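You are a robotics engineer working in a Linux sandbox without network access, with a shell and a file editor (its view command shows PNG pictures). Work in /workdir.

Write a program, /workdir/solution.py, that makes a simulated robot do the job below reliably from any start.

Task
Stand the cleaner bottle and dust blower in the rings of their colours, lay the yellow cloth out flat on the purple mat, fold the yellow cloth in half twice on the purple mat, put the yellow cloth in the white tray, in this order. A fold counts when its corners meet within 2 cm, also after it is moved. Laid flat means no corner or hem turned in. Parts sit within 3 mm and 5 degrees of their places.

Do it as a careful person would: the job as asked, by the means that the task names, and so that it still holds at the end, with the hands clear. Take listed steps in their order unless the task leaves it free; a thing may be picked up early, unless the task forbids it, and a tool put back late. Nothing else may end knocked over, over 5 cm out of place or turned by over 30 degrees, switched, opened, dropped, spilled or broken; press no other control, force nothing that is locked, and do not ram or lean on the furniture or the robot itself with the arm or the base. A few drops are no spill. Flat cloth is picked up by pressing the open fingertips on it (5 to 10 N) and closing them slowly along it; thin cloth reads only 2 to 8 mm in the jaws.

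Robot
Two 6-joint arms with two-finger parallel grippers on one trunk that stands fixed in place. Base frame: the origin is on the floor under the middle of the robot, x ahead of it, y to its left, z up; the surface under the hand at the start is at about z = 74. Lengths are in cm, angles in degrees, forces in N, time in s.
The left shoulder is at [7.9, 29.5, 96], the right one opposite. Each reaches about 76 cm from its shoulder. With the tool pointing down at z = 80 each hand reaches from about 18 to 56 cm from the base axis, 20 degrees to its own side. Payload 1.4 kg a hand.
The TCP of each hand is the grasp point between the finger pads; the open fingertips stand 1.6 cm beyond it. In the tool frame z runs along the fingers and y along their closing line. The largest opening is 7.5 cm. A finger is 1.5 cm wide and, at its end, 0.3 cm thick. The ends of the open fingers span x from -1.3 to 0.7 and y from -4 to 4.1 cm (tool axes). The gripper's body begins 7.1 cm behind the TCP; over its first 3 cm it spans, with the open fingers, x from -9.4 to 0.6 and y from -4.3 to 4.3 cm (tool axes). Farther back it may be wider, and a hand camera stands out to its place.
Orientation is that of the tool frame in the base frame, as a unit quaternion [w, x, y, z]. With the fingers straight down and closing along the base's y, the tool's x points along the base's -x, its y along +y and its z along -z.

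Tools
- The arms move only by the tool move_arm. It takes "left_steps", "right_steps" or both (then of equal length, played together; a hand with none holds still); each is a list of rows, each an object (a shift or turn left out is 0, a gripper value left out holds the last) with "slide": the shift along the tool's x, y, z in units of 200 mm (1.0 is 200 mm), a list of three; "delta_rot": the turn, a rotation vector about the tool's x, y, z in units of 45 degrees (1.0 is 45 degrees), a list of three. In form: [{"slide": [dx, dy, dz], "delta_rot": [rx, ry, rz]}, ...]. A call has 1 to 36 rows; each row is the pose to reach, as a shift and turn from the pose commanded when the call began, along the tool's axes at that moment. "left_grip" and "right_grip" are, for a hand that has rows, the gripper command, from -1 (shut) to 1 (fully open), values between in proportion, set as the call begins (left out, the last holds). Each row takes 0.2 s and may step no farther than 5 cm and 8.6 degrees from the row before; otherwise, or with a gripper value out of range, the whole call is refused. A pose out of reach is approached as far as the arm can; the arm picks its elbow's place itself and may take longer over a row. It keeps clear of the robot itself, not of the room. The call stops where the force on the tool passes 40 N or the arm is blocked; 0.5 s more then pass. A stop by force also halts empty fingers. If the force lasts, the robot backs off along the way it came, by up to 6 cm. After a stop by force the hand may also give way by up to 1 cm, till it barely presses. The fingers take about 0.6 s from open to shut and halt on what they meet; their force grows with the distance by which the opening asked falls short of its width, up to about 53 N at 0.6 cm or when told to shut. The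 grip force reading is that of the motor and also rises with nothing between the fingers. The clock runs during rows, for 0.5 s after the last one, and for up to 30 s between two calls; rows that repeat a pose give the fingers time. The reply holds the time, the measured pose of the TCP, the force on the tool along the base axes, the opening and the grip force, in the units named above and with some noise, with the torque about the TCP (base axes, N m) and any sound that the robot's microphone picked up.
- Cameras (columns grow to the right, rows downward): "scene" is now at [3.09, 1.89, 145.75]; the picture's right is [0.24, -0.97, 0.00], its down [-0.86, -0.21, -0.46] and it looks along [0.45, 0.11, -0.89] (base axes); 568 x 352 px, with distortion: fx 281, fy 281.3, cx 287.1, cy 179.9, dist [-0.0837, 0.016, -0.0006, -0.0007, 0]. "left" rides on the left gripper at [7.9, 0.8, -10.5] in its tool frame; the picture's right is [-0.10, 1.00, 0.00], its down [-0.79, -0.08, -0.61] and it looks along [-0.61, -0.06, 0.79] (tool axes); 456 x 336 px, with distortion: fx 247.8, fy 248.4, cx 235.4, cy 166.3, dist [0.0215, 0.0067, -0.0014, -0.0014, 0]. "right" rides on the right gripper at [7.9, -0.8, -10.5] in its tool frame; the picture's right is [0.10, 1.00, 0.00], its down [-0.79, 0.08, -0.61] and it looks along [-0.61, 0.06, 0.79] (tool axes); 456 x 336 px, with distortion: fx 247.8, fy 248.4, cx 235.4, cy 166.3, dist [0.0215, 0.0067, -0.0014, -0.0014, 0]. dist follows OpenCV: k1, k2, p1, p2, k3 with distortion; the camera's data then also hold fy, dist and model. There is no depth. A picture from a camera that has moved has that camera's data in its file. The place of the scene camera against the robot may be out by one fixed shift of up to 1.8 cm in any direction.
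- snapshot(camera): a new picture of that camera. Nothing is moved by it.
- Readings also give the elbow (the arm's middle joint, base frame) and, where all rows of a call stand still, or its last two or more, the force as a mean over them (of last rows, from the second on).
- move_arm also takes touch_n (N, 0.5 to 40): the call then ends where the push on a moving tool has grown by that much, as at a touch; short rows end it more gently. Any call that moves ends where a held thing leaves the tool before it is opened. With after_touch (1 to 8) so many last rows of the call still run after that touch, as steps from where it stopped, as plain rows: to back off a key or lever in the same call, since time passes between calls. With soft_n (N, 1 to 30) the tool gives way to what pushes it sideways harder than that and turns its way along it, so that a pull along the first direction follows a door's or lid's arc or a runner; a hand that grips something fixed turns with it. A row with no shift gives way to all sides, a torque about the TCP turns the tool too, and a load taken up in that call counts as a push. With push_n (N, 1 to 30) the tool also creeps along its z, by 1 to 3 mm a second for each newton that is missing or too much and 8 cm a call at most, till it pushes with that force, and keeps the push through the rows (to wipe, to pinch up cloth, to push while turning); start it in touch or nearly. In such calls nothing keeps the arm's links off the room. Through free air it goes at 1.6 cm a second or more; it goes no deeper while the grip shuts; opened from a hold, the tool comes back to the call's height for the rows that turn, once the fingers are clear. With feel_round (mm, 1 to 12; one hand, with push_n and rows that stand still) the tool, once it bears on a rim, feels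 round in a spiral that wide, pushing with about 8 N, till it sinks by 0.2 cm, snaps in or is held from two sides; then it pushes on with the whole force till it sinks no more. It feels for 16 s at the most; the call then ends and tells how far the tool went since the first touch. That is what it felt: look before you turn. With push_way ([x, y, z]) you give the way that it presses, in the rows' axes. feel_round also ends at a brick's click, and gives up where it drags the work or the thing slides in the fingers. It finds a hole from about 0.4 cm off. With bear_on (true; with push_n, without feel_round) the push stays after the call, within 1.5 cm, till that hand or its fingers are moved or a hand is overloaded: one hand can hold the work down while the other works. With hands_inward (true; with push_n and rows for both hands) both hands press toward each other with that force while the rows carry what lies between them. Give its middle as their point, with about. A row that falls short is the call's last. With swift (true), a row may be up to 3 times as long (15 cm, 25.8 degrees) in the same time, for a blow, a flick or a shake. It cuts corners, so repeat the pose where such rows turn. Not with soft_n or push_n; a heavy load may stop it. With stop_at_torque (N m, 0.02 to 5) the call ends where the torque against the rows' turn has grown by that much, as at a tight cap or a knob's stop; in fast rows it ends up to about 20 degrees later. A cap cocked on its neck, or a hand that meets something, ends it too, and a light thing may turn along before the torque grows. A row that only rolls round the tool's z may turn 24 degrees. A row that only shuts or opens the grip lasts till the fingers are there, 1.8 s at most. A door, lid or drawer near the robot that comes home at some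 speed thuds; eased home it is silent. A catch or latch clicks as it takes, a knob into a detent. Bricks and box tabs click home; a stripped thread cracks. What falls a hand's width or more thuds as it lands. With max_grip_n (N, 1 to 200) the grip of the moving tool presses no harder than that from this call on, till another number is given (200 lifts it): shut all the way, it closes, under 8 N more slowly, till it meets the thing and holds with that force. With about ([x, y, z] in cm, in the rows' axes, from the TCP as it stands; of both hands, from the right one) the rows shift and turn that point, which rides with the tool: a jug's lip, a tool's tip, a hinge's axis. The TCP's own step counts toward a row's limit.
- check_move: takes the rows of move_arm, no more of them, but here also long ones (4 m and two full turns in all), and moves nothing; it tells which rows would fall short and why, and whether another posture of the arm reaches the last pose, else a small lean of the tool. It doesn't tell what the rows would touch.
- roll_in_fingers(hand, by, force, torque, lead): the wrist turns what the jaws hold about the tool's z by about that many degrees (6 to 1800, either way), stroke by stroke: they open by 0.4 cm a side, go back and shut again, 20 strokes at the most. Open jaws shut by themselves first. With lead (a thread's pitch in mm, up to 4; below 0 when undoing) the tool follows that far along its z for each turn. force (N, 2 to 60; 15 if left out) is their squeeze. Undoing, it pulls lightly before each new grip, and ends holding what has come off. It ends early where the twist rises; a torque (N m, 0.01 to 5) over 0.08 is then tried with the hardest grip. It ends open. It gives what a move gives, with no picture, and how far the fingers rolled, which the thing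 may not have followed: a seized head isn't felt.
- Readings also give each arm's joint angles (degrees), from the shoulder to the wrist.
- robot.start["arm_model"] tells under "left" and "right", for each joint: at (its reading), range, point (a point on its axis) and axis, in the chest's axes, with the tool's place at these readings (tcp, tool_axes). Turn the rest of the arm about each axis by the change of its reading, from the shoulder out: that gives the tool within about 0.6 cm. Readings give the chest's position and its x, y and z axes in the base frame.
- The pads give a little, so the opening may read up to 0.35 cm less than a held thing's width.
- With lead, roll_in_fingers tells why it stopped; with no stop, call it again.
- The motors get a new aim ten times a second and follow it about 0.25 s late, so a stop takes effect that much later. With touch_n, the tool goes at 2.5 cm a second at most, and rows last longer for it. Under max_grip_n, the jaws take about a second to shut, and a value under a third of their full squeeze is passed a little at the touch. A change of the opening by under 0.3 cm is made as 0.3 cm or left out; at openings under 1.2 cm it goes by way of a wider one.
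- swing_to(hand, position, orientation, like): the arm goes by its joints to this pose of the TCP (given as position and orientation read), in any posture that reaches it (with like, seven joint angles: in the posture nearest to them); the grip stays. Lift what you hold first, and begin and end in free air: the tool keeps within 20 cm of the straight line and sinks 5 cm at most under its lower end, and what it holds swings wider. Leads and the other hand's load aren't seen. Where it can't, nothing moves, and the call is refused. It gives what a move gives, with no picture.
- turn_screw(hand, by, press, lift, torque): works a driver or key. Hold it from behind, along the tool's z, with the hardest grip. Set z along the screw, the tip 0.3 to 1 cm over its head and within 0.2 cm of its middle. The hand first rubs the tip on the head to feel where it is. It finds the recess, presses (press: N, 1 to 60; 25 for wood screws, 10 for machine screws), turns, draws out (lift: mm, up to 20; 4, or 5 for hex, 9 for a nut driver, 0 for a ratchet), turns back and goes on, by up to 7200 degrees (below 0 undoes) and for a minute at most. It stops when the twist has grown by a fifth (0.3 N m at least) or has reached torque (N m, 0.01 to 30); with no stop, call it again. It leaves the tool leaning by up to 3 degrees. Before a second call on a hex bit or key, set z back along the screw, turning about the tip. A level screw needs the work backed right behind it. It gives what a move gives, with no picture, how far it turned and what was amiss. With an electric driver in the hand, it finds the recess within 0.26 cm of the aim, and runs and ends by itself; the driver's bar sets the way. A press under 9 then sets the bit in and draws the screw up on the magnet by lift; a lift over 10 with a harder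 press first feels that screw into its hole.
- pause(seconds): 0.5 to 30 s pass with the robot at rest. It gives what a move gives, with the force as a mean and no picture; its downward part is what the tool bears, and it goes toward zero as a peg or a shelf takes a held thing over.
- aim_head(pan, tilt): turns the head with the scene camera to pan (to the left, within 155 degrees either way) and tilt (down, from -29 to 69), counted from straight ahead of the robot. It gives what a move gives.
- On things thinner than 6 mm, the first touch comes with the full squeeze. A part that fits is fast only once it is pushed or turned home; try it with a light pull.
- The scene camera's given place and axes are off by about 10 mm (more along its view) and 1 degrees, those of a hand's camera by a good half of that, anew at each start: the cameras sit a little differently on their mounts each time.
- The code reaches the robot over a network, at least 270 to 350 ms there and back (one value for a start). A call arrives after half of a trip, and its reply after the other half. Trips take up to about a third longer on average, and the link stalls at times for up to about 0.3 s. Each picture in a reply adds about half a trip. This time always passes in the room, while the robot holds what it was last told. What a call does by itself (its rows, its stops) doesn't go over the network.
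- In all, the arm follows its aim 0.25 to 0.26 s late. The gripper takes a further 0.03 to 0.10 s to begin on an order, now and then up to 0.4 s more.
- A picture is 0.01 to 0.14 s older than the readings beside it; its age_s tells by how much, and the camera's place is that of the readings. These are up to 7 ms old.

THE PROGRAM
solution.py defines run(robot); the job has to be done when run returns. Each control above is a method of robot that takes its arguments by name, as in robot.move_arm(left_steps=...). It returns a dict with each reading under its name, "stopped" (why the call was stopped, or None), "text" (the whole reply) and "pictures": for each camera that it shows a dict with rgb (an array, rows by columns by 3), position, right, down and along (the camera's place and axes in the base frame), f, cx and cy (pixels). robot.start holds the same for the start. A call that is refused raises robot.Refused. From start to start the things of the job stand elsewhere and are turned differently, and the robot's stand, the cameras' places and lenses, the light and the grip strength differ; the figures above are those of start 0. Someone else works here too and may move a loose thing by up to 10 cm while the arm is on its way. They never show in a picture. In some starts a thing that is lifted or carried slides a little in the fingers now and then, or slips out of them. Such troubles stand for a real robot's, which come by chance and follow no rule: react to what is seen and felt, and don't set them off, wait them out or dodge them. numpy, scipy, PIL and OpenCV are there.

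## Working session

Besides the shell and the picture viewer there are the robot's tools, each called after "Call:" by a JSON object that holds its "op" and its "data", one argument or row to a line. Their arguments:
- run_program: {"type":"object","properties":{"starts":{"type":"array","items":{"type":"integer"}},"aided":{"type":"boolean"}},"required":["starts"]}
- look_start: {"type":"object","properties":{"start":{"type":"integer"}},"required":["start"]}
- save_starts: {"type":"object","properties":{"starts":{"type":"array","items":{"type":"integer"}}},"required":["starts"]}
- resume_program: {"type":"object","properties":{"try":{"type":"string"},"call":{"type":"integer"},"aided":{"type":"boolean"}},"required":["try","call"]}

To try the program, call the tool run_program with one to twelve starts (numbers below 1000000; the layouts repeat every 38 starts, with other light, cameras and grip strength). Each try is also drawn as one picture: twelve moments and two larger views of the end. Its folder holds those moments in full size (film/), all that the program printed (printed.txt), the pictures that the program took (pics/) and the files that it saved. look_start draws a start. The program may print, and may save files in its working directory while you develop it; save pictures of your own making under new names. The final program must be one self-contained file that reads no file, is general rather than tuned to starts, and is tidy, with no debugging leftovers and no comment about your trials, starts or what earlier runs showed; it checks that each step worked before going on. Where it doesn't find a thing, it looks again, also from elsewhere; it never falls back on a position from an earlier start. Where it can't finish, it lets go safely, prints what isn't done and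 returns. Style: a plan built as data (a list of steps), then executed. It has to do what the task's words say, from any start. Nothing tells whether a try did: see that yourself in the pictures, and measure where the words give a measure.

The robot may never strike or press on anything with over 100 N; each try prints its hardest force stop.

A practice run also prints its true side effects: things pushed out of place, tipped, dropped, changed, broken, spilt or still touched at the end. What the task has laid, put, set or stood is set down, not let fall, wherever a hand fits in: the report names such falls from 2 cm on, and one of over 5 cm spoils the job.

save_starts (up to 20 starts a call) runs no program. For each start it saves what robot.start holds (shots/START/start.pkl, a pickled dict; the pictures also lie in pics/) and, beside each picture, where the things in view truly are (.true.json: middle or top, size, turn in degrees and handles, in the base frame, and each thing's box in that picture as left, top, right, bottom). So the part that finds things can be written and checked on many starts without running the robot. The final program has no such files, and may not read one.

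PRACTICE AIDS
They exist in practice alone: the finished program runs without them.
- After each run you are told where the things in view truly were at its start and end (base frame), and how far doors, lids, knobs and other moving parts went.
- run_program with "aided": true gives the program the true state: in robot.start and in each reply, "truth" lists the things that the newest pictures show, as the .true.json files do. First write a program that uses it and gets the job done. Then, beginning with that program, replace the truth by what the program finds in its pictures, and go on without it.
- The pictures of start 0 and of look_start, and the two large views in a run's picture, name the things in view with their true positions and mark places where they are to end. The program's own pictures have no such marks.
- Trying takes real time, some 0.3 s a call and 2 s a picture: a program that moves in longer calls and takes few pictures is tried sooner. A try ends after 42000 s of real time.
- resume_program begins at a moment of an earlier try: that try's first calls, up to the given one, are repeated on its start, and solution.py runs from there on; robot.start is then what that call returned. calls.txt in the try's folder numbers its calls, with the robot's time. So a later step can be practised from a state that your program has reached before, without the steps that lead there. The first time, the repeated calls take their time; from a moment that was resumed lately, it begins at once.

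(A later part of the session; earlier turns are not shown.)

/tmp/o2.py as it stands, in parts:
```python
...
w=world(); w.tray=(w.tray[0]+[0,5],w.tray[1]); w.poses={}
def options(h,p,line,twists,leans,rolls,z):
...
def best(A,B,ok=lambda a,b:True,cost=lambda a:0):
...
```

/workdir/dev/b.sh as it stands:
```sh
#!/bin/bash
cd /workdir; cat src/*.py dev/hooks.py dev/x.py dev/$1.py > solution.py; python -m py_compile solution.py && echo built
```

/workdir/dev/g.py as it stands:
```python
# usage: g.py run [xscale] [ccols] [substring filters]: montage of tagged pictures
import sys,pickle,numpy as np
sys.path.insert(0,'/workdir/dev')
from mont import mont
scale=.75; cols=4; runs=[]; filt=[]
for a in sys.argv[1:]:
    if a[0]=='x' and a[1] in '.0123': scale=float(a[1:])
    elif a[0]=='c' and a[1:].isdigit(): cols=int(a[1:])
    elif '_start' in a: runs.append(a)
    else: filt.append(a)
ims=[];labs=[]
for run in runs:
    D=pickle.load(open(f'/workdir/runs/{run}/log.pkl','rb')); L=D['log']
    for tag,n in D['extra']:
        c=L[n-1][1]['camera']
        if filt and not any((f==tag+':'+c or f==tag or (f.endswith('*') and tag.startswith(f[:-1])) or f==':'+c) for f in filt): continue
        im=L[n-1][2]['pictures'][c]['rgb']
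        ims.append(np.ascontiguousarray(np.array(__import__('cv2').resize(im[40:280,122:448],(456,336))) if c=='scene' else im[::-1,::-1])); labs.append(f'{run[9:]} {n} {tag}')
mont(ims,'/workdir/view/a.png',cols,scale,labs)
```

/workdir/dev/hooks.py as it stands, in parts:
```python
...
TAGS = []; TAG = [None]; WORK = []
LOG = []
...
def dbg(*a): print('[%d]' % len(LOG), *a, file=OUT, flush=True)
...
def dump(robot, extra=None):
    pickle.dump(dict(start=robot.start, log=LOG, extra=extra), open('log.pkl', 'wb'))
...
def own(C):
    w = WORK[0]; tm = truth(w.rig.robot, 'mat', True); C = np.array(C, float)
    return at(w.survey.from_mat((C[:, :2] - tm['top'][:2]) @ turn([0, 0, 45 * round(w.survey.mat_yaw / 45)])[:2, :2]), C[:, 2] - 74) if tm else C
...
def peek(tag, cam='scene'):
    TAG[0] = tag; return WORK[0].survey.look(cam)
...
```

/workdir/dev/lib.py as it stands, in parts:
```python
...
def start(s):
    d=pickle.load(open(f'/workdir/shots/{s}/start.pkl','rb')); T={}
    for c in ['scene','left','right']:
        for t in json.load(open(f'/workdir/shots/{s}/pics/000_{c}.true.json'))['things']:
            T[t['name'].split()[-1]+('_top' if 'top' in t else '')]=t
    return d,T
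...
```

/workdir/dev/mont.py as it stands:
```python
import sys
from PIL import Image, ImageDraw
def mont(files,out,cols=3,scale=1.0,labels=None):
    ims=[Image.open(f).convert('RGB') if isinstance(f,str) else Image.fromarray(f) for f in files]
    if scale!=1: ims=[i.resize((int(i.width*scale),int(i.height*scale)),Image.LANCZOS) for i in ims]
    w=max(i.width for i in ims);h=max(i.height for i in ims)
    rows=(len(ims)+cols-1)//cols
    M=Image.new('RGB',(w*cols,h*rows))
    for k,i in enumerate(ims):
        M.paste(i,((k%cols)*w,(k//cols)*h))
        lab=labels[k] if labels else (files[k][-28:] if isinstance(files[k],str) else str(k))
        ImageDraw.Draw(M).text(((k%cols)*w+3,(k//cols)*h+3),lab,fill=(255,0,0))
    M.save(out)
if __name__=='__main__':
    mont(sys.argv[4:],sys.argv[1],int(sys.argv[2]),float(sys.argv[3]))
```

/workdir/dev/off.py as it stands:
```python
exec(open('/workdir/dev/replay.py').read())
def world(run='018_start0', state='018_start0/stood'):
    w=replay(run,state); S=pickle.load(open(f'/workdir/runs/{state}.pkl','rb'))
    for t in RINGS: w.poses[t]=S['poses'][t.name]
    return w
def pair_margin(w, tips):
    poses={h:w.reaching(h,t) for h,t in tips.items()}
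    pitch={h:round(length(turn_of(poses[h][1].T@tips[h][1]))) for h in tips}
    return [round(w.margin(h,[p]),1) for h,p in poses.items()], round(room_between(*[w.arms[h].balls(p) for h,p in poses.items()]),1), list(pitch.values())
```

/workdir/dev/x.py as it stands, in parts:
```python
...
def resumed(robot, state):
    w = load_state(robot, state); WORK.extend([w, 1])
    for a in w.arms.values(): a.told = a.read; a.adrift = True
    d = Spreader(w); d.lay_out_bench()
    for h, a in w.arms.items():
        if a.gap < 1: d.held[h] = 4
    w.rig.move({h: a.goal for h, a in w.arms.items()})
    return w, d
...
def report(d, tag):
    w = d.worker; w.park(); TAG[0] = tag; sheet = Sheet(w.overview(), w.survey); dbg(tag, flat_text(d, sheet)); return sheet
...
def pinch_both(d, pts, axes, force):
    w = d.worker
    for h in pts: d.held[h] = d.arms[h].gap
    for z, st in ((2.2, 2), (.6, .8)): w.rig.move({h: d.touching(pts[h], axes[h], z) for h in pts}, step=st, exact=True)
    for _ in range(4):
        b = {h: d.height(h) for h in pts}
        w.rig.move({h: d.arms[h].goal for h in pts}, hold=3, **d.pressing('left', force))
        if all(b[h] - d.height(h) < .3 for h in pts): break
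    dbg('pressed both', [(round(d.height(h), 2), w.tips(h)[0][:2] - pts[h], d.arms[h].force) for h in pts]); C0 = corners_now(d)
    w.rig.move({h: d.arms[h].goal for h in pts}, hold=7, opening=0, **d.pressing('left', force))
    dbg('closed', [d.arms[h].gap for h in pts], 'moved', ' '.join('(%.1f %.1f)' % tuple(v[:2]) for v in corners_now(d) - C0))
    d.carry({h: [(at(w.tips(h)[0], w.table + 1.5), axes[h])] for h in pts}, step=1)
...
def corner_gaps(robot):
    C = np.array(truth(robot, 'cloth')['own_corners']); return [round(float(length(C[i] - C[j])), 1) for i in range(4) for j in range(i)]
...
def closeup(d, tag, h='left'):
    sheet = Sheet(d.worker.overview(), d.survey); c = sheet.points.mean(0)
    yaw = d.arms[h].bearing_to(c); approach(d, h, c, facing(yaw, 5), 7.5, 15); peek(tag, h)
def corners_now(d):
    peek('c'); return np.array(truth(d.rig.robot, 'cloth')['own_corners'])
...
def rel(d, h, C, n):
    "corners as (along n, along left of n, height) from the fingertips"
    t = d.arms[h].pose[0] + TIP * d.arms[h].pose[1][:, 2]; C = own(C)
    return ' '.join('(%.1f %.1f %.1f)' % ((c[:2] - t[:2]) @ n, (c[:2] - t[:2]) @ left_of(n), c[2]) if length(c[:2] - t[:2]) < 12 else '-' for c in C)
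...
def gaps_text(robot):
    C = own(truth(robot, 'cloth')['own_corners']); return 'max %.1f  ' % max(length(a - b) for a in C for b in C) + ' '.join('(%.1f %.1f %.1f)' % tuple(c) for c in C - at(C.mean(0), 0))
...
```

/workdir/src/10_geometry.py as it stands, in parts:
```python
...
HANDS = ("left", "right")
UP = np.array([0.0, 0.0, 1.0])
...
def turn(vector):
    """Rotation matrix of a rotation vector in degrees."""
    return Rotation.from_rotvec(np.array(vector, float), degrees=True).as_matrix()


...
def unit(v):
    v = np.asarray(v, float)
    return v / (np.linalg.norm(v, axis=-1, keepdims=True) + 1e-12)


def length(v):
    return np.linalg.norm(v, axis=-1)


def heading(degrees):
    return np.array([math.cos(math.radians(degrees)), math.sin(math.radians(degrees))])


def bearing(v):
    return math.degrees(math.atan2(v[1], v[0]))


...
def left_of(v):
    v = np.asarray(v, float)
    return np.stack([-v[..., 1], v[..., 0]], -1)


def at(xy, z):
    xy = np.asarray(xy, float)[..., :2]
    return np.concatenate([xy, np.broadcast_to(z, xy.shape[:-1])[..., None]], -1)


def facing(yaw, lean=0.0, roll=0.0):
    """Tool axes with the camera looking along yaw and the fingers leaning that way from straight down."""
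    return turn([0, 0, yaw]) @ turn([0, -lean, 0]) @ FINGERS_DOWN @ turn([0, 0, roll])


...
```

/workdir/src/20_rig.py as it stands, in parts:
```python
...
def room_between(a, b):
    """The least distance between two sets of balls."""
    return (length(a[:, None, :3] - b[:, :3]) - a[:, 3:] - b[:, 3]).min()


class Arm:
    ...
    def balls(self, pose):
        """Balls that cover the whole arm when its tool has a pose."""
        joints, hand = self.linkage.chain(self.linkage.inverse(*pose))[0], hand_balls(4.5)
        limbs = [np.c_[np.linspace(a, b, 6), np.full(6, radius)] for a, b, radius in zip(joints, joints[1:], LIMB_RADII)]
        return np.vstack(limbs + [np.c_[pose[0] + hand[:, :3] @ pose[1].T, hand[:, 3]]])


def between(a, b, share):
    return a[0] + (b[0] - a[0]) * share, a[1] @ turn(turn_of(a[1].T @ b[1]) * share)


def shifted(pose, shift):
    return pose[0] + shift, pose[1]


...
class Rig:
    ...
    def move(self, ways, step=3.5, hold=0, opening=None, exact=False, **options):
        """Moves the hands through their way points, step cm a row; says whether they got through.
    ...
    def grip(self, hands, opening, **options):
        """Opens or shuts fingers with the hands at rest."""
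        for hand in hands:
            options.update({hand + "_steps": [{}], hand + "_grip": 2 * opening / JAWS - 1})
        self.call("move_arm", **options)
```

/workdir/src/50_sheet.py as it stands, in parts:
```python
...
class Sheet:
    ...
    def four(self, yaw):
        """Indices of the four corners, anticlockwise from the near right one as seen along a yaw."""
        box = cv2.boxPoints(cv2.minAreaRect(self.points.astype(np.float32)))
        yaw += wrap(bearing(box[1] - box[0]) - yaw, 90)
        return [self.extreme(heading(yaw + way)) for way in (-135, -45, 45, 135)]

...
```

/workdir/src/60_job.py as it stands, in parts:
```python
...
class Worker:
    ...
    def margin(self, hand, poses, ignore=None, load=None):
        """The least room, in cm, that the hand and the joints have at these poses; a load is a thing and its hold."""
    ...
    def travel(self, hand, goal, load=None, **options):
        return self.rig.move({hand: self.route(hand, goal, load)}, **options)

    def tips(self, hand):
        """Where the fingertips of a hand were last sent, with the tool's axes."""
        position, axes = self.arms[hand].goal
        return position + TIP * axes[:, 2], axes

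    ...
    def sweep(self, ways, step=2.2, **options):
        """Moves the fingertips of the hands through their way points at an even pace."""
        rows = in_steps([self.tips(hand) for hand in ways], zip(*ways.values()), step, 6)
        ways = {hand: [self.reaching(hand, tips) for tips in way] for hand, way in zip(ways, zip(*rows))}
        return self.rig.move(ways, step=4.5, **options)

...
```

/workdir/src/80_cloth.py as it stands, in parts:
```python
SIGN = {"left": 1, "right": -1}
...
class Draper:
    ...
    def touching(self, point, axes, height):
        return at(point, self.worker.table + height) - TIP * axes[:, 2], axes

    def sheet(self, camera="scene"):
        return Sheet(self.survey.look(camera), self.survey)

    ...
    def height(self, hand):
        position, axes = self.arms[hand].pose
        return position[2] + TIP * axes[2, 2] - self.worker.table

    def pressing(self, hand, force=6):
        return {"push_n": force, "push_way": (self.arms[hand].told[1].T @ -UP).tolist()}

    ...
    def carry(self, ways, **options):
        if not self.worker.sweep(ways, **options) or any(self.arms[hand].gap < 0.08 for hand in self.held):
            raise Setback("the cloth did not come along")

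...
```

```bash
cd /workdir && sed -n '1,/^for psi/p' /tmp/o2.py | head -n -1 > /tmp/o3.py && cat >> /tmp/o3.py <<'E'
import time
w.tray=(w.tray[0]+[0,-5],w.tray[1]); print(w.tray, w.survey.mat_middle)
for psi in (0,10,20):
  for cx in (38,41,44,47,50):
    for cy in (-6,0,6,12,18):
        line=heading(psi); c=np.array([cx,cy]); sg={'left':1,'right':-1}
        P={h:options(h,c+sg[h]*7.4*line,line,(-20,-10,0,10,20),(-30,-20,-10,0,10,20,30,42),(0,),0) for h in HANDS}
        r=best(P['left'],P['right'],cost=lambda a:abs(a[1])*.03)
        print(psi,cx,cy,'pinch',r,flush=True)
E
timeout 500 python /tmp/o3.py
```

```text
(array([39.63, 46.97]), np.float64(-1.5974571679988028)) [53.5   8.33]
0 38 -6 pinch (0.2, 0.8, (0, 0, 20, 0), (180, -20, -10, 0), 1.2)
0 38 0 pinch (0.9, 1.8, (0, -20, 20, 0), (180, -10, -10, 0), 1.1)
0 38 6 pinch (0.9, 1.8, (0, -20, 20, 0), (180, -10, -10, 0), 1.5)
0 38 12 pinch (0.9, 1.8, (0, -20, 20, 0), (180, -10, -10, 0), 1.5)
0 38 18 pinch (0.5, 1.1, (0, -10, 20, 0), (180, -10, -10, 0), 1.5)
0 41 -6 pinch (1.3, 2.5, (0, -20, 20, 0), (180, -20, -20, 0), 2.0)
0 41 0 pinch (1.3, 2.5, (0, -20, 20, 0), (180, -20, -20, 0), 2.0)
0 41 6 pinch (1.5, 2.4, (0, -20, 20, 0), (180, -10, -20, 0), 1.6)
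0 41 12 pinch (1.5, 2.4, (0, -20, 20, 0), (180, -10, -20, 0), 1.6)
0 41 18 pinch (0.8, 1.7, (0, -20, 20, 0), (180, -10, -10, 0), 1.1)
0 44 -6 pinch (1.9, 2.5, (0, 0, 30, 0), (180, -20, -30, 0), 1.9)
0 44 0 pinch (1.9, 2.5, (0, 0, 30, 0), (180, -20, -30, 0), 1.9)
0 44 6 pinch (2.1, 2.4, (0, 0, 30, 0), (180, -10, -30, 0), 1.6)
0 44 12 pinch (2.5, 2.8, (0, 0, 0, 0), (0, 10, 42, 0), 1.2)
0 44 18 pinch (2.0, 2.3, (0, 0, 30, 0), (180, -10, -30, 0), 1.7)
0 47 -6 pinch (0.7, 1.6, (0, -10, 30, 0), (180, -20, -30, 0), 1.0)
0 47 0 pinch (1.9, 2.5, (0, 0, 30, 0), (180, -20, -30, 0), 1.9)
0 47 6 pinch (1.9, 2.5, (0, 0, 30, 0), (180, -20, -30, 0), 1.9)
0 47 12 pinch (2.1, 2.4, (0, 0, 30, 0), (180, -10, -30, 0), 1.5)
0 47 18 pinch (1.2, 2.4, (0, -20, 10, 0), (0, 20, 42, 0), 1.6)
0 50 -6 pinch (-0.1, -0.1, (0, 0, 42, 0), (0, 0, 42, 0), 1.6)
0 50 0 pinch (0.9, 0.9, (0, 0, 30, 0), (0, 0, 42, 0), 1.6)
0 50 6 pinch (1.1, 1.1, (0, 0, 20, 0), (0, 0, 42, 0), 1.6)
0 50 12 pinch (1.2, 1.8, (0, 0, 30, 0), (180, -20, -30, 0), 1.9)
0 50 18 pinch (1.1, 1.1, (0, 0, 20, 0), (0, 0, 42, 0), 1.6)
10 38 -6 pinch (-0.9, -0.3, (180, 20, 10, 0), (0, 0, 10, 0), 0.9)
10 38 0 pinch (0.1, 0.7, (0, 20, -10, 0), (0, 0, 10, 0), 0.9)
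10 38 6 pinch (2.3, 2.9, (0, 20, -20, 0), (0, 0, 10, 0), 0.9)
10 38 12 pinch (0.9, 1.5, (0, 20, -20, 0), (0, 0, 10, 0), 0.9)
10 38 18 pinch (0.6, 1.8, (0, -20, 10, 0), (180, -20, 0, 0), 2.5)
10 41 -6 pinch (0.6, 1.8, (0, -20, 30, 0), (0, 20, 42, 0), 1.4)
10 41 0 pinch (2.4, 3.6, (180, 20, 0, 0), (0, 20, 42, 0), 1.4)
10 41 6 pinch (3.2, 4.4, (0, -20, 0, 0), (0, 20, 42, 0), 1.4)
10 41 12 pinch (3.6, 4.5, (0, 10, -10, 0), (0, 20, 42, 0), 1.4)
10 41 18 pinch (4.3, 5.2, (0, -10, -10, 0), (0, 20, 42, 0), 1.4)
10 44 -6 pinch (0.9, 0.9, (0, 0, 30, 0), (0, 0, 42, 0), 1.6)
10 44 0 pinch (2.0, 2.9, (180, 20, -10, 0), (0, -10, 42, 0), 1.6)
10 44 6 pinch (1.9, 2.5, (0, 0, 30, 0), (180, -20, -30, 0), 1.3)
10 44 12 pinch (3.5, 3.5, (0, 0, 0, 0), (0, 0, 42, 0), 1.6)
10 44 18 pinch (3.2, 4.4, (0, -20, 0, 0), (0, 20, 42, 0), 1.6)
10 47 -6 pinch (0.6, 1.8, (0, -20, 30, 0), (0, 20, 42, 0), 1.6)
10 47 0 pinch (2.0, 2.9, (180, 20, -10, 0), (0, -10, 42, 0), 1.1)
10 47 6 pinch (1.1, 1.1, (0, 0, 20, 0), (0, 0, 42, 0), 1.6)
10 47 12 pinch (1.9, 2.5, (0, 0, 30, 0), (180, -20, -30, 0), 1.3)
10 47 18 pinch (1.9, 2.5, (0, 0, 30, 0), (180, -20, -30, 0), 1.9)
10 50 -6 pinch (-0.1, -0.1, (0, 0, 42, 0), (0, 0, 42, 0), 1.6)
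10 50 0 pinch (0.9, 0.9, (0, 0, 30, 0), (0, 0, 42, 0), 1.6)
10 50 6 pinch (1.1, 1.1, (0, 0, 20, 0), (0, 0, 42, 0), 1.6)
10 50 12 pinch (1.1, 1.1, (0, 0, 20, 0), (0, 0, 42, 0), 1.6)
10 50 18 pinch (1.7, 1.7, (0, 0, 10, 0), (0, 0, 42, 0), 1.6)
20 38 -6 pinch (2.7, 3.9, (180, 20, 20, 0), (0, 20, 30, 0), 1.0)
20 38 0 pinch (3.7, 4.9, (0, 20, -20, 0), (0, 20, 30, 0), 1.0)
20 38 6 pinch (5.8, 7.4, (0, 20, -30, 0), (0, 20, 30, 0), 1.0)
20 38 12 pinch (5.8, 7.4, (0, 20, -30, 0), (0, 20, 30, 0), 1.0)
20 38 18 pinch (4.4, 5.0, (0, 0, -20, 0), (0, 20, 30, 0), 1.0)
20 41 -6 pinch (3.5, 4.1, (180, 10, 0, 0), (0, 10, 42, 0), 1.6)
20 41 0 pinch (6.0, 6.9, (180, 20, 20, 0), (0, 10, 42, 0), 1.6)
20 41 6 pinch (4.5, 5.1, (0, 10, -10, 0), (0, 10, 42, 0), 1.6)
20 41 12 pinch (6.1, 7.7, (0, 20, -20, 0), (0, 10, 42, 0), 1.6)
20 41 18 pinch (6.1, 7.7, (0, 20, -20, 0), (0, 10, 42, 0), 1.6)
20 44 -6 pinch (0.9, 0.9, (0, 0, 30, 0), (0, 0, 42, 0), 1.6)
20 44 0 pinch (4.5, 5.1, (180, 20, 10, 0), (0, 0, 42, 0), 1.6)
20 44 6 pinch (3.8, 4.4, (180, 20, 0, 0), (0, 0, 42, 0), 1.6)
20 44 12 pinch (5.3, 6.2, (0, 20, -10, 0), (0, -10, 42, 0), 1.6)
20 44 18 pinch (5.3, 5.6, (0, 10, -10, 0), (0, 0, 42, 0), 1.6)
20 47 -6 pinch (0.6, 1.8, (0, -20, 30, 0), (0, 20, 42, 0), 1.6)
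20 47 0 pinch (2.0, 2.9, (180, 20, -10, 0), (0, -10, 42, 0), 1.6)
20 47 6 pinch (3.8, 4.4, (180, 20, 0, 0), (0, 0, 42, 0), 1.4)
20 47 12 pinch (3.2, 4.4, (0, 20, 0, 0), (0, -20, 42, 0), 1.6)
20 47 18 pinch (3.5, 3.5, (0, 0, 0, 0), (0, 0, 42, 0), 1.6)
20 50 -6 pinch (-0.1, -0.1, (0, 0, 42, 0), (0, 0, 42, 0), 1.1)
20 50 0 pinch (0.9, 0.9, (0, 0, 30, 0), (0, 0, 42, 0), 1.6)
20 50 6 pinch (2.0, 2.9, (180, 20, -10, 0), (0, -10, 42, 0), 1.6)
20 50 12 pinch (1.1, 1.1, (0, 0, 20, 0), (0, 0, 42, 0), 1.6)
20 50 18 pinch (1.7, 1.7, (0, 0, 10, 0), (0, 0, 42, 0), 1.6)
```

```bash
cd /workdir && sed -n '1,/^for psi/p' /tmp/o2.py | head -n -1 > /tmp/o3.py && cat >> /tmp/o3.py <<'E'
print(w.arms['left'].linkage.wrist)
w.tray=(w.tray[0]+[0,-5],w.tray[1])
for tw in (30,45):
  for psi in (0,10):
    for cx in (38,42,46,50):
      for cy in (6,18):
        line=heading(psi); c=np.array([cx,cy]); sg={'left':1,'right':-1}
        P={h:options(h,c+sg[h]*7.6*line,line,(-sg[h]*tw,),(-30,-20,-10,0,10,20,30,42),(0,),0) for h in HANDS}
        r=best(P['left'],P['right'])
        out=[]
        for ry in (-12,-4):
            Q={h:options(h,np.array([cx+2,ry])+sg[h]*7.6*line,line,(-sg[h]*tw,),(-30,-20,-10,0,10,20,30,42),(-20,0,20),1.2) for h in HANDS}
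            out.append(best(Q['left'],Q['right'],cost=lambda a:abs(a[3])*.03)[1:])
        print(tw,psi,cx,cy,'pinch',r[1:],'release',out,flush=True)
E
timeout 500 python /tmp/o3.py
```

```text
[ -4.4   -0.   -16.63]
30 0 38 6 pinch (-1.2, (0, -30, 10, 0), (0, 30, 10, 0), 1.8) release [(7.2, (0, -30, 20, -20), (0, 30, 30, 20), 1.0), (7.2, (0, -30, 20, -20), (0, 30, 30, 20), 1.0)]
30 0 38 18 pinch () release [(7.2, (0, -30, 20, -20), (0, 30, 30, 20), 1.0), (7.2, (0, -30, 20, -20), (0, 30, 30, 20), 1.0)]
30 0 42 6 pinch (4.4, (0, -30, 10, 0), (0, 30, 42, 0), 1.6) release [(7.2, (0, -30, 20, -20), (0, 30, 30, 20), 2.4), (7.2, (0, -30, 20, -20), (0, 30, 30, 20), 2.4)]
30 0 42 18 pinch (4.6, (0, -30, 0, 0), (0, 30, 42, 0), 1.6) release [(7.2, (0, -30, 20, -20), (0, 30, 30, 20), 2.4), (7.2, (0, -30, 20, -20), (0, 30, 30, 20), 2.4)]
30 0 46 6 pinch (4.1, (0, -30, 30, 0), (0, 30, 42, 0), 1.6) release [(5.8, (0, -30, 30, -20), (0, 30, 42, 0), 2.4), (7.2, (0, -30, 20, -20), (0, 30, 30, 20), 2.4)]
30 0 46 18 pinch (4.4, (0, -30, 10, 0), (0, 30, 42, 0), 1.6) release [(5.8, (0, -30, 30, -20), (0, 30, 42, 0), 2.4), (7.2, (0, -30, 20, -20), (0, 30, 30, 20), 2.4)]
30 0 50 6 pinch (4.1, (0, -30, 30, 0), (0, 30, 42, 0), 1.6) release [(), (5.8, (0, -30, 30, -20), (0, 30, 42, 0), 2.4)]
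30 0 50 18 pinch (4.1, (0, -30, 30, 0), (0, 30, 42, 0), 1.6) release [(), (5.8, (0, -30, 30, -20), (0, 30, 42, 0), 2.4)]
30 10 38 6 pinch (1.7, (0, -30, 0, 0), (0, 30, 20, 0), 1.6) release [(7.2, (0, -30, 20, -20), (0, 30, 30, 20), 2.4), (7.2, (0, -30, 0, -20), (0, 30, 42, 0), 1.6)]
30 10 38 18 pinch (1.7, (0, -30, 0, 0), (0, 30, 20, 0), 1.6) release [(7.2, (0, -30, 20, -20), (0, 30, 30, 20), 2.4), (7.2, (0, -30, 0, -20), (0, 30, 42, 0), 1.6)]
30 10 42 6 pinch (4.4, (0, -30, 10, 0), (0, 30, 42, 0), 1.6) release [(7.2, (0, -30, 20, -20), (0, 30, 30, 20), 2.4), (7.2, (0, -30, 20, -20), (0, 30, 30, 20), 2.4)]
30 10 42 18 pinch (5.5, (0, -30, 0, 0), (0, 30, 42, 0), 1.6) release [(7.2, (0, -30, 20, -20), (0, 30, 30, 20), 2.4), (7.2, (0, -30, 20, -20), (0, 30, 30, 20), 2.4)]
30 10 46 6 pinch (4.4, (0, -30, 10, 0), (0, 30, 42, 0), 1.6) release [(5.8, (0, -30, 30, -20), (0, 30, 42, 0), 2.4), (7.2, (0, -30, 20, -20), (0, 30, 30, 20), 2.4)]
30 10 46 18 pinch (4.4, (0, -30, 10, 0), (0, 30, 42, 0), 1.6) release [(5.8, (0, -30, 30, -20), (0, 30, 42, 0), 2.4), (7.2, (0, -30, 20, -20), (0, 30, 30, 20), 2.4)]
30 10 50 6 pinch (4.1, (0, -30, 30, 0), (0, 30, 42, 0), 1.6) release [(5.8, (0, -30, 30, -20), (0, 30, 42, 0), 2.4), (7.2, (0, -30, 20, -20), (0, 30, 30, 20), 2.4)]
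30 10 50 18 pinch (4.4, (0, -30, 10, 0), (0, 30, 42, 0), 1.6) release [(5.8, (0, -30, 30, -20), (0, 30, 42, 0), 2.4), (7.2, (0, -30, 20, -20), (0, 30, 30, 20), 2.4)]
45 0 38 6 pinch (4.8, (0, -45, 20, 0), (0, 45, 30, 0), 1.1) release [(8.5, (0, -45, 10, -20), (0, 45, 42, 0), 1.3), (6.8, (0, -45, 20, 0), (0, 45, 42, 0), 2.3)]
45 0 38 18 pinch (4.8, (0, -45, 20, 0), (0, 45, 30, 0), 1.1) release [(8.5, (0, -45, 10, -20), (0, 45, 42, 0), 1.3), (6.8, (0, -45, 20, 0), (0, 45, 42, 0), 2.3)]
45 0 42 6 pinch (7.0, (0, -45, 10, 0), (0, 45, 42, 0), 1.6) release [(8.1, (0, -45, 20, -20), (0, 45, 42, 0), 2.6), (6.8, (0, -45, 20, 0), (0, 45, 42, 0), 2.8)]
45 0 42 18 pinch (7.0, (0, -45, 10, 0), (0, 45, 42, 0), 1.6) release [(8.1, (0, -45, 20, -20), (0, 45, 42, 0), 2.6), (6.8, (0, -45, 20, 0), (0, 45, 42, 0), 2.8)]
45 0 46 6 pinch (6.8, (0, -45, 20, 0), (0, 45, 42, 0), 1.6) release [(7.8, (0, -45, 30, -20), (0, 45, 42, 0), 2.1), (8.1, (0, -45, 20, -20), (0, 45, 42, 0), 2.6)]
45 0 46 18 pinch (7.0, (0, -45, 10, 0), (0, 45, 42, 0), 1.6) release [(7.8, (0, -45, 30, -20), (0, 45, 42, 0), 2.1), (8.1, (0, -45, 20, -20), (0, 45, 42, 0), 2.6)]
45 0 50 6 pinch (6.8, (0, -45, 20, 0), (0, 45, 42, 0), 1.6) release [(), (7.8, (0, -45, 30, -20), (0, 45, 42, 0), 2.1)]
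45 0 50 18 pinch (6.8, (0, -45, 20, 0), (0, 45, 42, 0), 1.6) release [(), (7.8, (0, -45, 30, -20), (0, 45, 42, 0), 2.1)]
45 10 38 6 pinch (7.0, (0, -45, 10, 0), (0, 45, 42, 0), 1.6) release [(8.5, (0, -45, 10, -20), (0, 45, 42, 0), 2.7), (7.0, (0, -45, 10, 0), (0, 45, 42, 0), 1.7)]
45 10 38 18 pinch (7.0, (0, -45, -10, 0), (0, 45, 42, 0), 1.6) release [(8.5, (0, -45, 10, -20), (0, 45, 42, 0), 2.7), (7.0, (0, -45, 10, 0), (0, 45, 42, 0), 1.7)]
45 10 42 6 pinch (7.0, (0, -45, 10, 0), (0, 45, 42, 0), 1.6) release [(8.1, (0, -45, 20, -20), (0, 45, 42, 0), 2.6), (6.8, (0, -45, 20, 0), (0, 45, 42, 0), 2.8)]
45 10 42 18 pinch (7.0, (0, -45, 10, 0), (0, 45, 42, 0), 1.6) release [(8.1, (0, -45, 20, -20), (0, 45, 42, 0), 2.6), (6.8, (0, -45, 20, 0), (0, 45, 42, 0), 2.8)]
45 10 46 6 pinch (7.0, (0, -45, 10, 0), (0, 45, 42, 0), 1.6) release [(8.1, (0, -45, 20, -20), (0, 45, 42, 0), 1.0), (8.1, (0, -45, 20, -20), (0, 45, 42, 0), 2.6)]
45 10 46 18 pinch (7.0, (0, -45, 10, 0), (0, 45, 42, 0), 1.6) release [(8.1, (0, -45, 20, -20), (0, 45, 42, 0), 1.0), (8.1, (0, -45, 20, -20), (0, 45, 42, 0), 2.6)]
45 10 50 6 pinch (6.8, (0, -45, 20, 0), (0, 45, 42, 0), 1.6) release [(7.8, (0, -45, 30, -20), (0, 45, 42, 0), 2.1), (8.1, (0, -45, 20, -20), (0, 45, 42, 0), 2.6)]
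45 10 50 18 pinch (7.0, (0, -45, 10, 0), (0, 45, 42, 0), 1.6) release [(7.8, (0, -45, 30, -20), (0, 45, 42, 0), 2.1), (8.1, (0, -45, 20, -20), (0, 45, 42, 0), 2.6)]
```

```bash
cd /workdir && cat >> dev/x.py <<'E'
def postures(d, points, yaws, height, leans, rolls=(0,), line=(1, 0)):
    options = {h: [] for h in HANDS}
    for h in HANDS:
        for lean in (-20, -10, 0, 10, 20, 30, 36, 42):
            for roll in rolls:
                axes = turn(at(line, 0) * roll) @ facing(yaws[h], lean); pose = d.touching(points[h], axes, height)
                options[h].append((min(d.worker.margin(h, [pose]), 1.5) - .005 * abs(lean - leans[h]) - .015 * abs(roll), axes, d.arms[h].balls(pose), (lean, roll)))
        options[h] = sorted(options[h], key=lambda o: -o[0])[:16]
    m, a, b = max(((a[0] + b[0] + .4 * min(room_between(a[2], b[2]), 6.5), a, b) for a in options['left'] for b in options['right']), key=lambda o: o[0])
    dbg('postures', a[3], b[3], '%.1f %.1f room %.1f' % (a[0], b[0], room_between(a[2], b[2])))
    return {'left': a[1], 'right': b[1]}
def both_pressing(d, force=6):
    return {'push_n': force, 'push_way': unit(np.mean([a.told[1].T @ -UP for a in d.arms.values()], 0)).tolist()}
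def pinch_two(d, pts, axes, force=6, give=0):
    w = d.worker
    for h in pts: d.held[h] = d.arms[h].gap
    for z, st in ((2.4, 2), (.8, .8)): w.rig.move({h: d.touching(pts[h], axes[h], z) for h in pts}, step=st, exact=True)
    for _ in range(4):
        b = {h: d.height(h) for h in pts}
        w.rig.move({h: d.arms[h].goal for h in pts}, hold=3, **both_pressing(d, force))
        if all(b[h] - d.height(h) < .3 for h in pts): break
    dbg('pressed both', [(round(d.height(h), 2), w.tips(h)[0][:2] - pts[h], d.arms[h].force) for h in pts]); C0 = corners_now(d); peek('pressed', 'left'); peek('pressed', 'right')
    line = at(unit(pts['left'] - pts['right']), 0)
    w.rig.move({h: shifted(d.arms[h].goal, -SIGN[h] * give * line) for h in pts}, step=max(give / 6, .1), hold=7 if not give else 2, opening=0, **both_pressing(d, force))
    dbg('closed', [d.arms[h].gap for h in pts], 'moved', ' '.join('(%.1f %.1f)' % tuple(v[:2]) for v in corners_now(d) - C0))
    d.carry({h: [(at(w.tips(h)[0], w.table + 1.5), axes[h])] for h in pts}, step=1); peek('held', 'left'); peek('held', 'right')
def pair_go(d, stations, **k):
    "station: middle, line (right to left), span, height, axes"
    d.carry({h: [(at(m + SIGN[h] * line * span / 2, d.worker.table + z), axes[h]) for m, line, span, z, axes in stations] for h in HANDS}, **k)
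def pair_now(d):
    l, r = (d.worker.tips(h)[0][:2] for h in HANDS); return (l + r) / 2, unit(l - r), length(l - r)
def land(d, m, line, span, reach, axes0, axes1, z=1.1, opening=3, sweep=6, spread=0, apex=12.5):
    w = d.worker; mid, line0, _ = pair_now(d); way = left_of(line) * np.sign(left_of(line) @ (m - mid)); end = m - reach * way
    blend = lambda s: {h: between((0, axes0[h]), (0, axes1[h]), s)[1] for h in HANDS}
    pair_go(d, [(end - 14.5 * way, line, span, apex, blend(.6))], step=2); peek('apex'); peek('apex', 'left')
    pair_go(d, [(end - 2 * way, line, span, z + 2.1, axes1), (end, line, span, z, axes1)], step=1.6, hold=1); peek('laid', 'left'); peek('laid', 'right'); dbg('heights', [round(d.height(h), 2) for h in HANDS]); peek('laid')
    w.rig.grip(HANDS, opening); d.held.clear(); peek('open', 'left'); peek('open', 'right'); peek('open')
    w.sweep({h: [shifted(w.tips(h), at(v * way + SIGN[h] * spread * line, zz)) for v, zz in ((sweep, 0), (sweep + 1, 7))] for h in HANDS}, step=1.2); peek('freed', 'left'); peek('freed', 'right')
def fold_a(d, lift=14, opening=4, out=.5, inset=1.6, reach=3.0):
    w = d.worker; sheet = report(d, 'before'); P = sheet.points[sheet.four(w.survey.mat_yaw)]; u = unit(P[3] - P[0]); n = -left_of(u)
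    axes = {h: facing(bearing(-SIGN[h] * u), 8) for h in HANDS}; C = own(corners_now(d))[:, :2]; dbg('vision', [P[i] - C[length(C - P[i]).argmin()] for i in range(4)])
    pts = {h: c + (opening / 2 - out) * n - SIGN[h] * inset * u for h, c in (('left', P[3]), ('right', P[0]))}
    for h in HANDS: w.travel(h, d.touching(pts[h], axes[h], 4), opening=opening)
    pinch_two(d, pts, axes); mid, line, span = pair_now(d); span += .2
    axes = {h: facing(bearing(-SIGN[h] * u), 20) for h in HANDS}
    pair_go(d, [(mid, line, span, lift, axes)], step=2); peek('pull'); peek('pull', 'left'); peek('pull', 'right')
    C = own(corners_now(d))[:, :2]; far = C[(C - mid) @ n > 12]; far = far[np.argsort(far @ u)]
    land(d, far.mean(0), unit(far[1] - far[0]), span, reach, axes, axes)
def fold_b(d, twist=45, lift=10, opening=4, out=.5, reach=2.2, give=0, spread=1.5, z=1.4, sweep=5, back=0):
    w = d.worker; sheet = report(d, 'before'); P = sheet.points[sheet.four(w.survey.mat_yaw)]; u = unit(P[2] + P[3] - P[0] - P[1]); n = -left_of(u)
    yaws = {h: bearing(n) - SIGN[h] * twist for h in HANDS}; inward = {h: heading(yaws[h] - 90) for h in HANDS}
    C = own(corners_now(d))[:, :2]; L = C[(C - C.mean(0)) @ u > 0]; dbg('corners', P, L)
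    tip = {'left': (L @ n).mean() * n + (L @ u).max() * u, 'right': (P[3] @ n) * n + (P[3] @ u + .3) * u - .3 * n}
    pts = {h: tip[h] + (opening / 2 - out) * inward[h] - SIGN[h] * n * 1.6 * (1 - twist / 45) for h in HANDS}
    axes = postures(d, pts, yaws, 0, {'left': 15, 'right': 35})
    for h in HANDS[::-1]: w.travel(h, d.touching(pts[h], axes[h], 4), opening=opening)
    peek('hover', 'left'); peek('hover', 'right')
    pinch_two(d, pts, axes, give=give); mid, line, span = pair_now(d); dbg('span', span, rel(d, 'left', corners_now(d), -u))
    pair_go(d, [(mid + back * u, line, span, lift, axes)], step=2); peek('pull'); peek('pull', 'left'); peek('pull', 'right')
    s = d.sheet(); C = own(corners_now(d))[:, :2]; far = C[(C - mid) @ u < -12].mean(0)
    line = heading(bearing(line)); m = far - line * ((tip['left'] - tip['right']) @ line) / 2
    end = postures(d, {h: m + reach * u + SIGN[h] * line * span / 2 for h in HANDS}, yaws, z, {'left': 15, 'right': 35}, (-30, -20, -10, 0, 10), line)
    land(d, m, line, span, reach, axes, end, z=z, sweep=sweep, spread=spread)
E
cat > dev/e20.py <<'E'
def run(robot):
    try:
        w, d = resumed(robot, '018_start0/stood')
        if robot.start['t'] < 380:
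            fold_a(d); report(d, 'fold1'); dbg('GAPS', corner_gaps(robot), 'CALL', len(LOG))
        fold_b(d); report(d, 'fold2'); dbg('GAPS', gaps_text(robot))
        closeup(d, 'packet')
    except (Trouble, Setback) as e:
        dbg('TROUBLE', e); peek('trouble')
    finally:
        dump(robot, TAGS)
E
sed -i 's/approach(d, h, c, facing(yaw, 5), 7.5, 15); peek(tag, h)/approach(d, h, c, facing(yaw, 15), 7.5, 11); peek(tag, h)/' dev/x.py; dev/b.sh e20
```

```text
built
```

Call:
{"op": "resume_program", "data": {
  "try": "025_start0",
  "call": 169,
  "aided": true
}}

```text
start 0: the program ran to its end; ended at 460 s after 82 calls; force stops 0; side effects: none; picture: runs/033_start0/film.png
truly, at the start (base frame, cm): blue screen cleaner bottle middle [42.9, 16.1, 81.2], turned -69.0 degrees; red dust blower middle [60.9, 7.5, 80.4], turned 2.0 degrees; yellow cloth middle [43.9, -23.8, 75.8], its own corners [[37.6, -19.3, 74.1], [36.0, -30.8, 74.1], [51.3, -24.1, 74.1], [43.5, -15.6, 74.5]], 25% lying open; purple mat top [54.6, 8.6, 74.0], turned -90.0 degrees; white tray top [36.8, 46.9, 74.4], turned -90.0 degrees; white tray middle [40.6, 46.9, 75.8], turned -90.0 degrees
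truly, at the end (base frame, cm): blue screen cleaner bottle middle [53.0, 51.9, 81.6], turned -22.0 degrees; red dust blower middle [53.1, 42.1, 80.8], turned 39.0 degrees; yellow cloth middle [45.3, -5.0, 74.6], its own corners [[52.9, -16.5, 74.2], [53.9, -10.2, 74.7], [53.0, -10.9, 74.1], [52.9, -11.1, 74.2]], 29% lying open; purple mat top [54.6, 8.6, 74.0], turned -90.0 degrees; white tray top [36.8, 46.9, 74.4], turned -90.0 degrees
```

```bash
cd /workdir && cat runs/033_start0/dbg.txt; python dev/g.py 033_start0 x.62 c6 pull:scene pull:left pull:right fold1 hover pressed held laid open freed fold2 packet
```

```text
[2]   <before> t=354 open 0.99 top 0.7 (24.7 22.1 0.1) (60.1 21.5 0.2) (60.1 -13.7 0.4) (24.4 -13.5 0.6) sides [35.4 35.2 35.7 35.6]
[2] before share 1.011 sides [35.1 34.9 34.9 35.5] diag [49.4 49.9] ang [98, 94, 98, 94] dev -0.3/0.0 -0.5/0.1 -0.3/0.0 -0.4/0.0
[3]   <c> t=354 open 0.99 top 0.7 (24.7 22.1 0.1) (60.1 21.5 0.2) (60.1 -13.7 0.4) (24.4 -13.5 0.6) sides [35.4 35.2 35.7 35.6]
[3] vision [array([ 0.42, -0.07]), array([-0.15,  0.26]), array([-0.37, -0.05]), array([ 0.12, -0.13])]
[9] pressed both [(np.float64(0.09), array([-0.14,  0.11]), array([-1.9 ,  0.84,  4.98])), (np.float64(0.02), array([-0.08, -0.07]), array([-0.28, -0.58,  5.67]))]
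[10]   <c> t=370 open 0.99 top 0.7 (24.7 22.1 0.4) (60.1 21.5 0.2) (60.1 -13.7 0.4) (24.3 -13.6 0.0) sides [35.4 35.2 35.8 35.7]
[14]   <c> t=379 open 0.92 top 1.5 (26.7 21.8 0.2) (59.3 19.7 0.2) (56.3 -15.7 0.4) (26.3 -13.4 0.1) sides [32.6 35.5 30.1 35.2]
[14] closed [0.22, 0.28] moved (2.0 -0.3) (-0.8 -1.8) (-3.8 -2.0) (2.0 0.2)
[19]   <pull> t=384 open 0.76 top 15.5 (25.9 21.9 13.8) (52.8 21.0 0.2) (51.8 -14.3 0.3) (25.6 -12.5 13.0) sides [30.1 35.3 29.2 34.4]
[22]   <c> t=384 open 0.76 top 15.5 (25.9 21.9 13.8) (52.8 21.0 0.2) (51.8 -14.3 0.3) (25.6 -12.5 13.0) sides [30.1 35.3 29.2 34.4]
[24]   <apex> t=388 open 0.56 top 14.2 (34.4 21.5 12.3) (52.8 21.0 0.2) (51.8 -14.3 0.3) (33.6 -12.9 11.9) sides [22.  35.3 21.6 34.4]
[28] heights [np.float64(0.9), np.float64(1.25)]
[29]   <laid> t=392 open 0.50 top 2.8 (49.0 20.9 0.7) (52.8 21.0 0.2) (51.9 -14.3 0.2) (48.0 -13.1 0.7) sides [ 3.8 35.3  4.1 34. ]
[33]   <open> t=395 open 0.51 top 2.9 (48.7 20.5 2.4) (52.8 21.0 0.2) (51.9 -14.3 0.3) (48.9 -12.4 2.9) sides [ 4.7 35.3  4.4 32.9]
[38]   <fold1> t=405 open 0.51 top 2.3 (51.8 20.8 1.5) (52.8 21.0 0.1) (51.9 -14.3 0.2) (51.5 -13.6 2.3) sides [ 1.7 35.3  2.2 34.4]
[38] fold1 share 0.496 sides [16.8 34.6 16.3 35.9] diag [38.7 39.2] ang [101, 95, 99, 95] dev -0.4/0.0 -0.3/0.2 -0.3/0.0 -1.1/0.0
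[38] GAPS [1.7, 35.1, 35.3, 34.4, 34.7, 2.2] CALL 38
[39]   <before> t=405 open 0.51 top 2.3 (51.8 20.8 1.5) (52.8 21.0 0.1) (51.9 -14.3 0.2) (51.5 -13.6 2.3) sides [ 1.7 35.3  2.2 34.4]
[39] before share 0.496 sides [16.8 34.6 16.3 35.9] diag [38.7 39.2] ang [101, 95, 99, 95] dev -0.4/0.0 -0.3/0.2 -0.3/0.0 -1.1/0.0
[40]   <c> t=405 open 0.51 top 2.3 (51.8 20.8 1.5) (52.8 21.0 0.1) (51.9 -14.3 0.2) (51.5 -13.6 2.3) sides [ 1.7 35.3  2.2 34.4]
[40] corners [[ 35.88 -14.03]
 [ 52.7  -13.73]
 [ 52.6   20.89]
 [ 36.32  21.89]] [[51.83 20.85]
 [52.84 21.04]]
[40] postures (20, 0) (42, 0) 1.5 1.5 room 5.7
[48] pressed both [(np.float64(0.27), array([-0.2 , -0.03]), array([-1.13,  1.02,  8.17])), (np.float64(0.56), array([0.3 , 0.23]), array([-3.82, -5.16,  7.7 ]))]
[49]   <c> t=421 open 0.51 top 2.2 (51.8 20.8 1.6) (52.8 21.0 0.1) (51.9 -14.3 0.3) (51.3 -13.5 2.2) sides [ 1.8 35.3  2.1 34.4]
[53]   <c> t=426 open 0.48 top 2.1 (49.6 19.4 1.9) (50.9 20.2 0.1) (51.4 -13.8 0.2) (50.6 -12.9 2.1) sides [ 2.4 34.   2.2 32.3]
[53] closed [0.25, 0.23] moved (-2.2 -1.5) (-1.9 -0.9) (-0.5 0.4) (-0.7 0.6)
[57]   <c> t=428 open 0.48 top 2.5 (49.5 19.9 2.4) (50.8 20.7 0.5) (51.4 -13.8 0.2) (50.6 -12.8 2.1) sides [ 2.4 34.5  2.3 32.7]
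[57] span 12.450212615818579 (-0.2 -0.8 2.4) (-1.0 0.5 0.5) - -
[59]   <pull> t=431 open 0.45 top 11.4 (49.3 19.9 11.3) (50.6 20.6 9.1) (51.7 -11.2 0.3) (50.9 -10.1 2.1) sides [ 2.6 32.9  2.2 31.4]
[62]   <fold_b> t=431 open 0.45 top 11.4 (49.3 19.9 11.3) (50.6 20.6 9.1) (51.7 -11.2 0.3) (50.9 -10.1 2.1) sides [ 2.6 32.9  2.2 31.4]
[63]   <c> t=431 open 0.45 top 11.4 (49.3 19.9 11.3) (50.6 20.6 9.1) (51.7 -11.2 0.3) (50.9 -10.1 2.1) sides [ 2.6 32.9  2.2 31.4]
[63] postures (10, -30) (42, 0) 1.0 1.5 room 6.3
[65]   <apex> t=436 open 0.29 top 14.2 (50.8 6.8 14.0) (51.9 7.3 12.2) (51.7 -11.1 0.2) (51.0 -10.1 2.0) sides [ 2.2 22.   2.1 20.7]
[69] heights [np.float64(1.36), np.float64(1.49)]
[70]   <laid> t=440 open 0.24 top 3.2 (49.1 -7.0 2.5) (50.0 -6.9 0.8) (51.7 -11.2 0.2) (51.5 -10.8 0.3) sides [1.9 4.6 0.5 4.9]
[74]   <open> t=443 open 0.24 top 4.0 (50.1 -6.5 2.7) (50.7 -6.4 0.7) (51.7 -11.2 0.2) (51.5 -10.7 0.7) sides [2.1 4.8 0.7 4.8]
[79]   <fold2> t=454 open 0.29 top 3.3 (51.5 -16.8 0.2) (52.6 -10.5 0.7) (51.7 -11.2 0.1) (51.6 -11.4 0.2) sides [6.4 1.3 0.2 5.4]
[79] fold2 share 0.285 sides [13.8 20.1 18.3 18.2] diag [24.6 25.1] ang [120, 113, 95, 103] dev -0.5/0.0 -2.2/0.0 -0.6/0.0 -2.3/0.0
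[79] GAPS max 6.4  (-0.3 -4.3 0.2) (0.7 2.0 0.7) (-0.2 1.3 0.1) (-0.3 1.1 0.2)
[80]   <closeup> t=454 open 0.29 top 3.3 (51.5 -16.8 0.2) (52.6 -10.5 0.7) (51.7 -11.2 0.1) (51.6 -11.4 0.2) sides [6.4 1.3 0.2 5.4]
```

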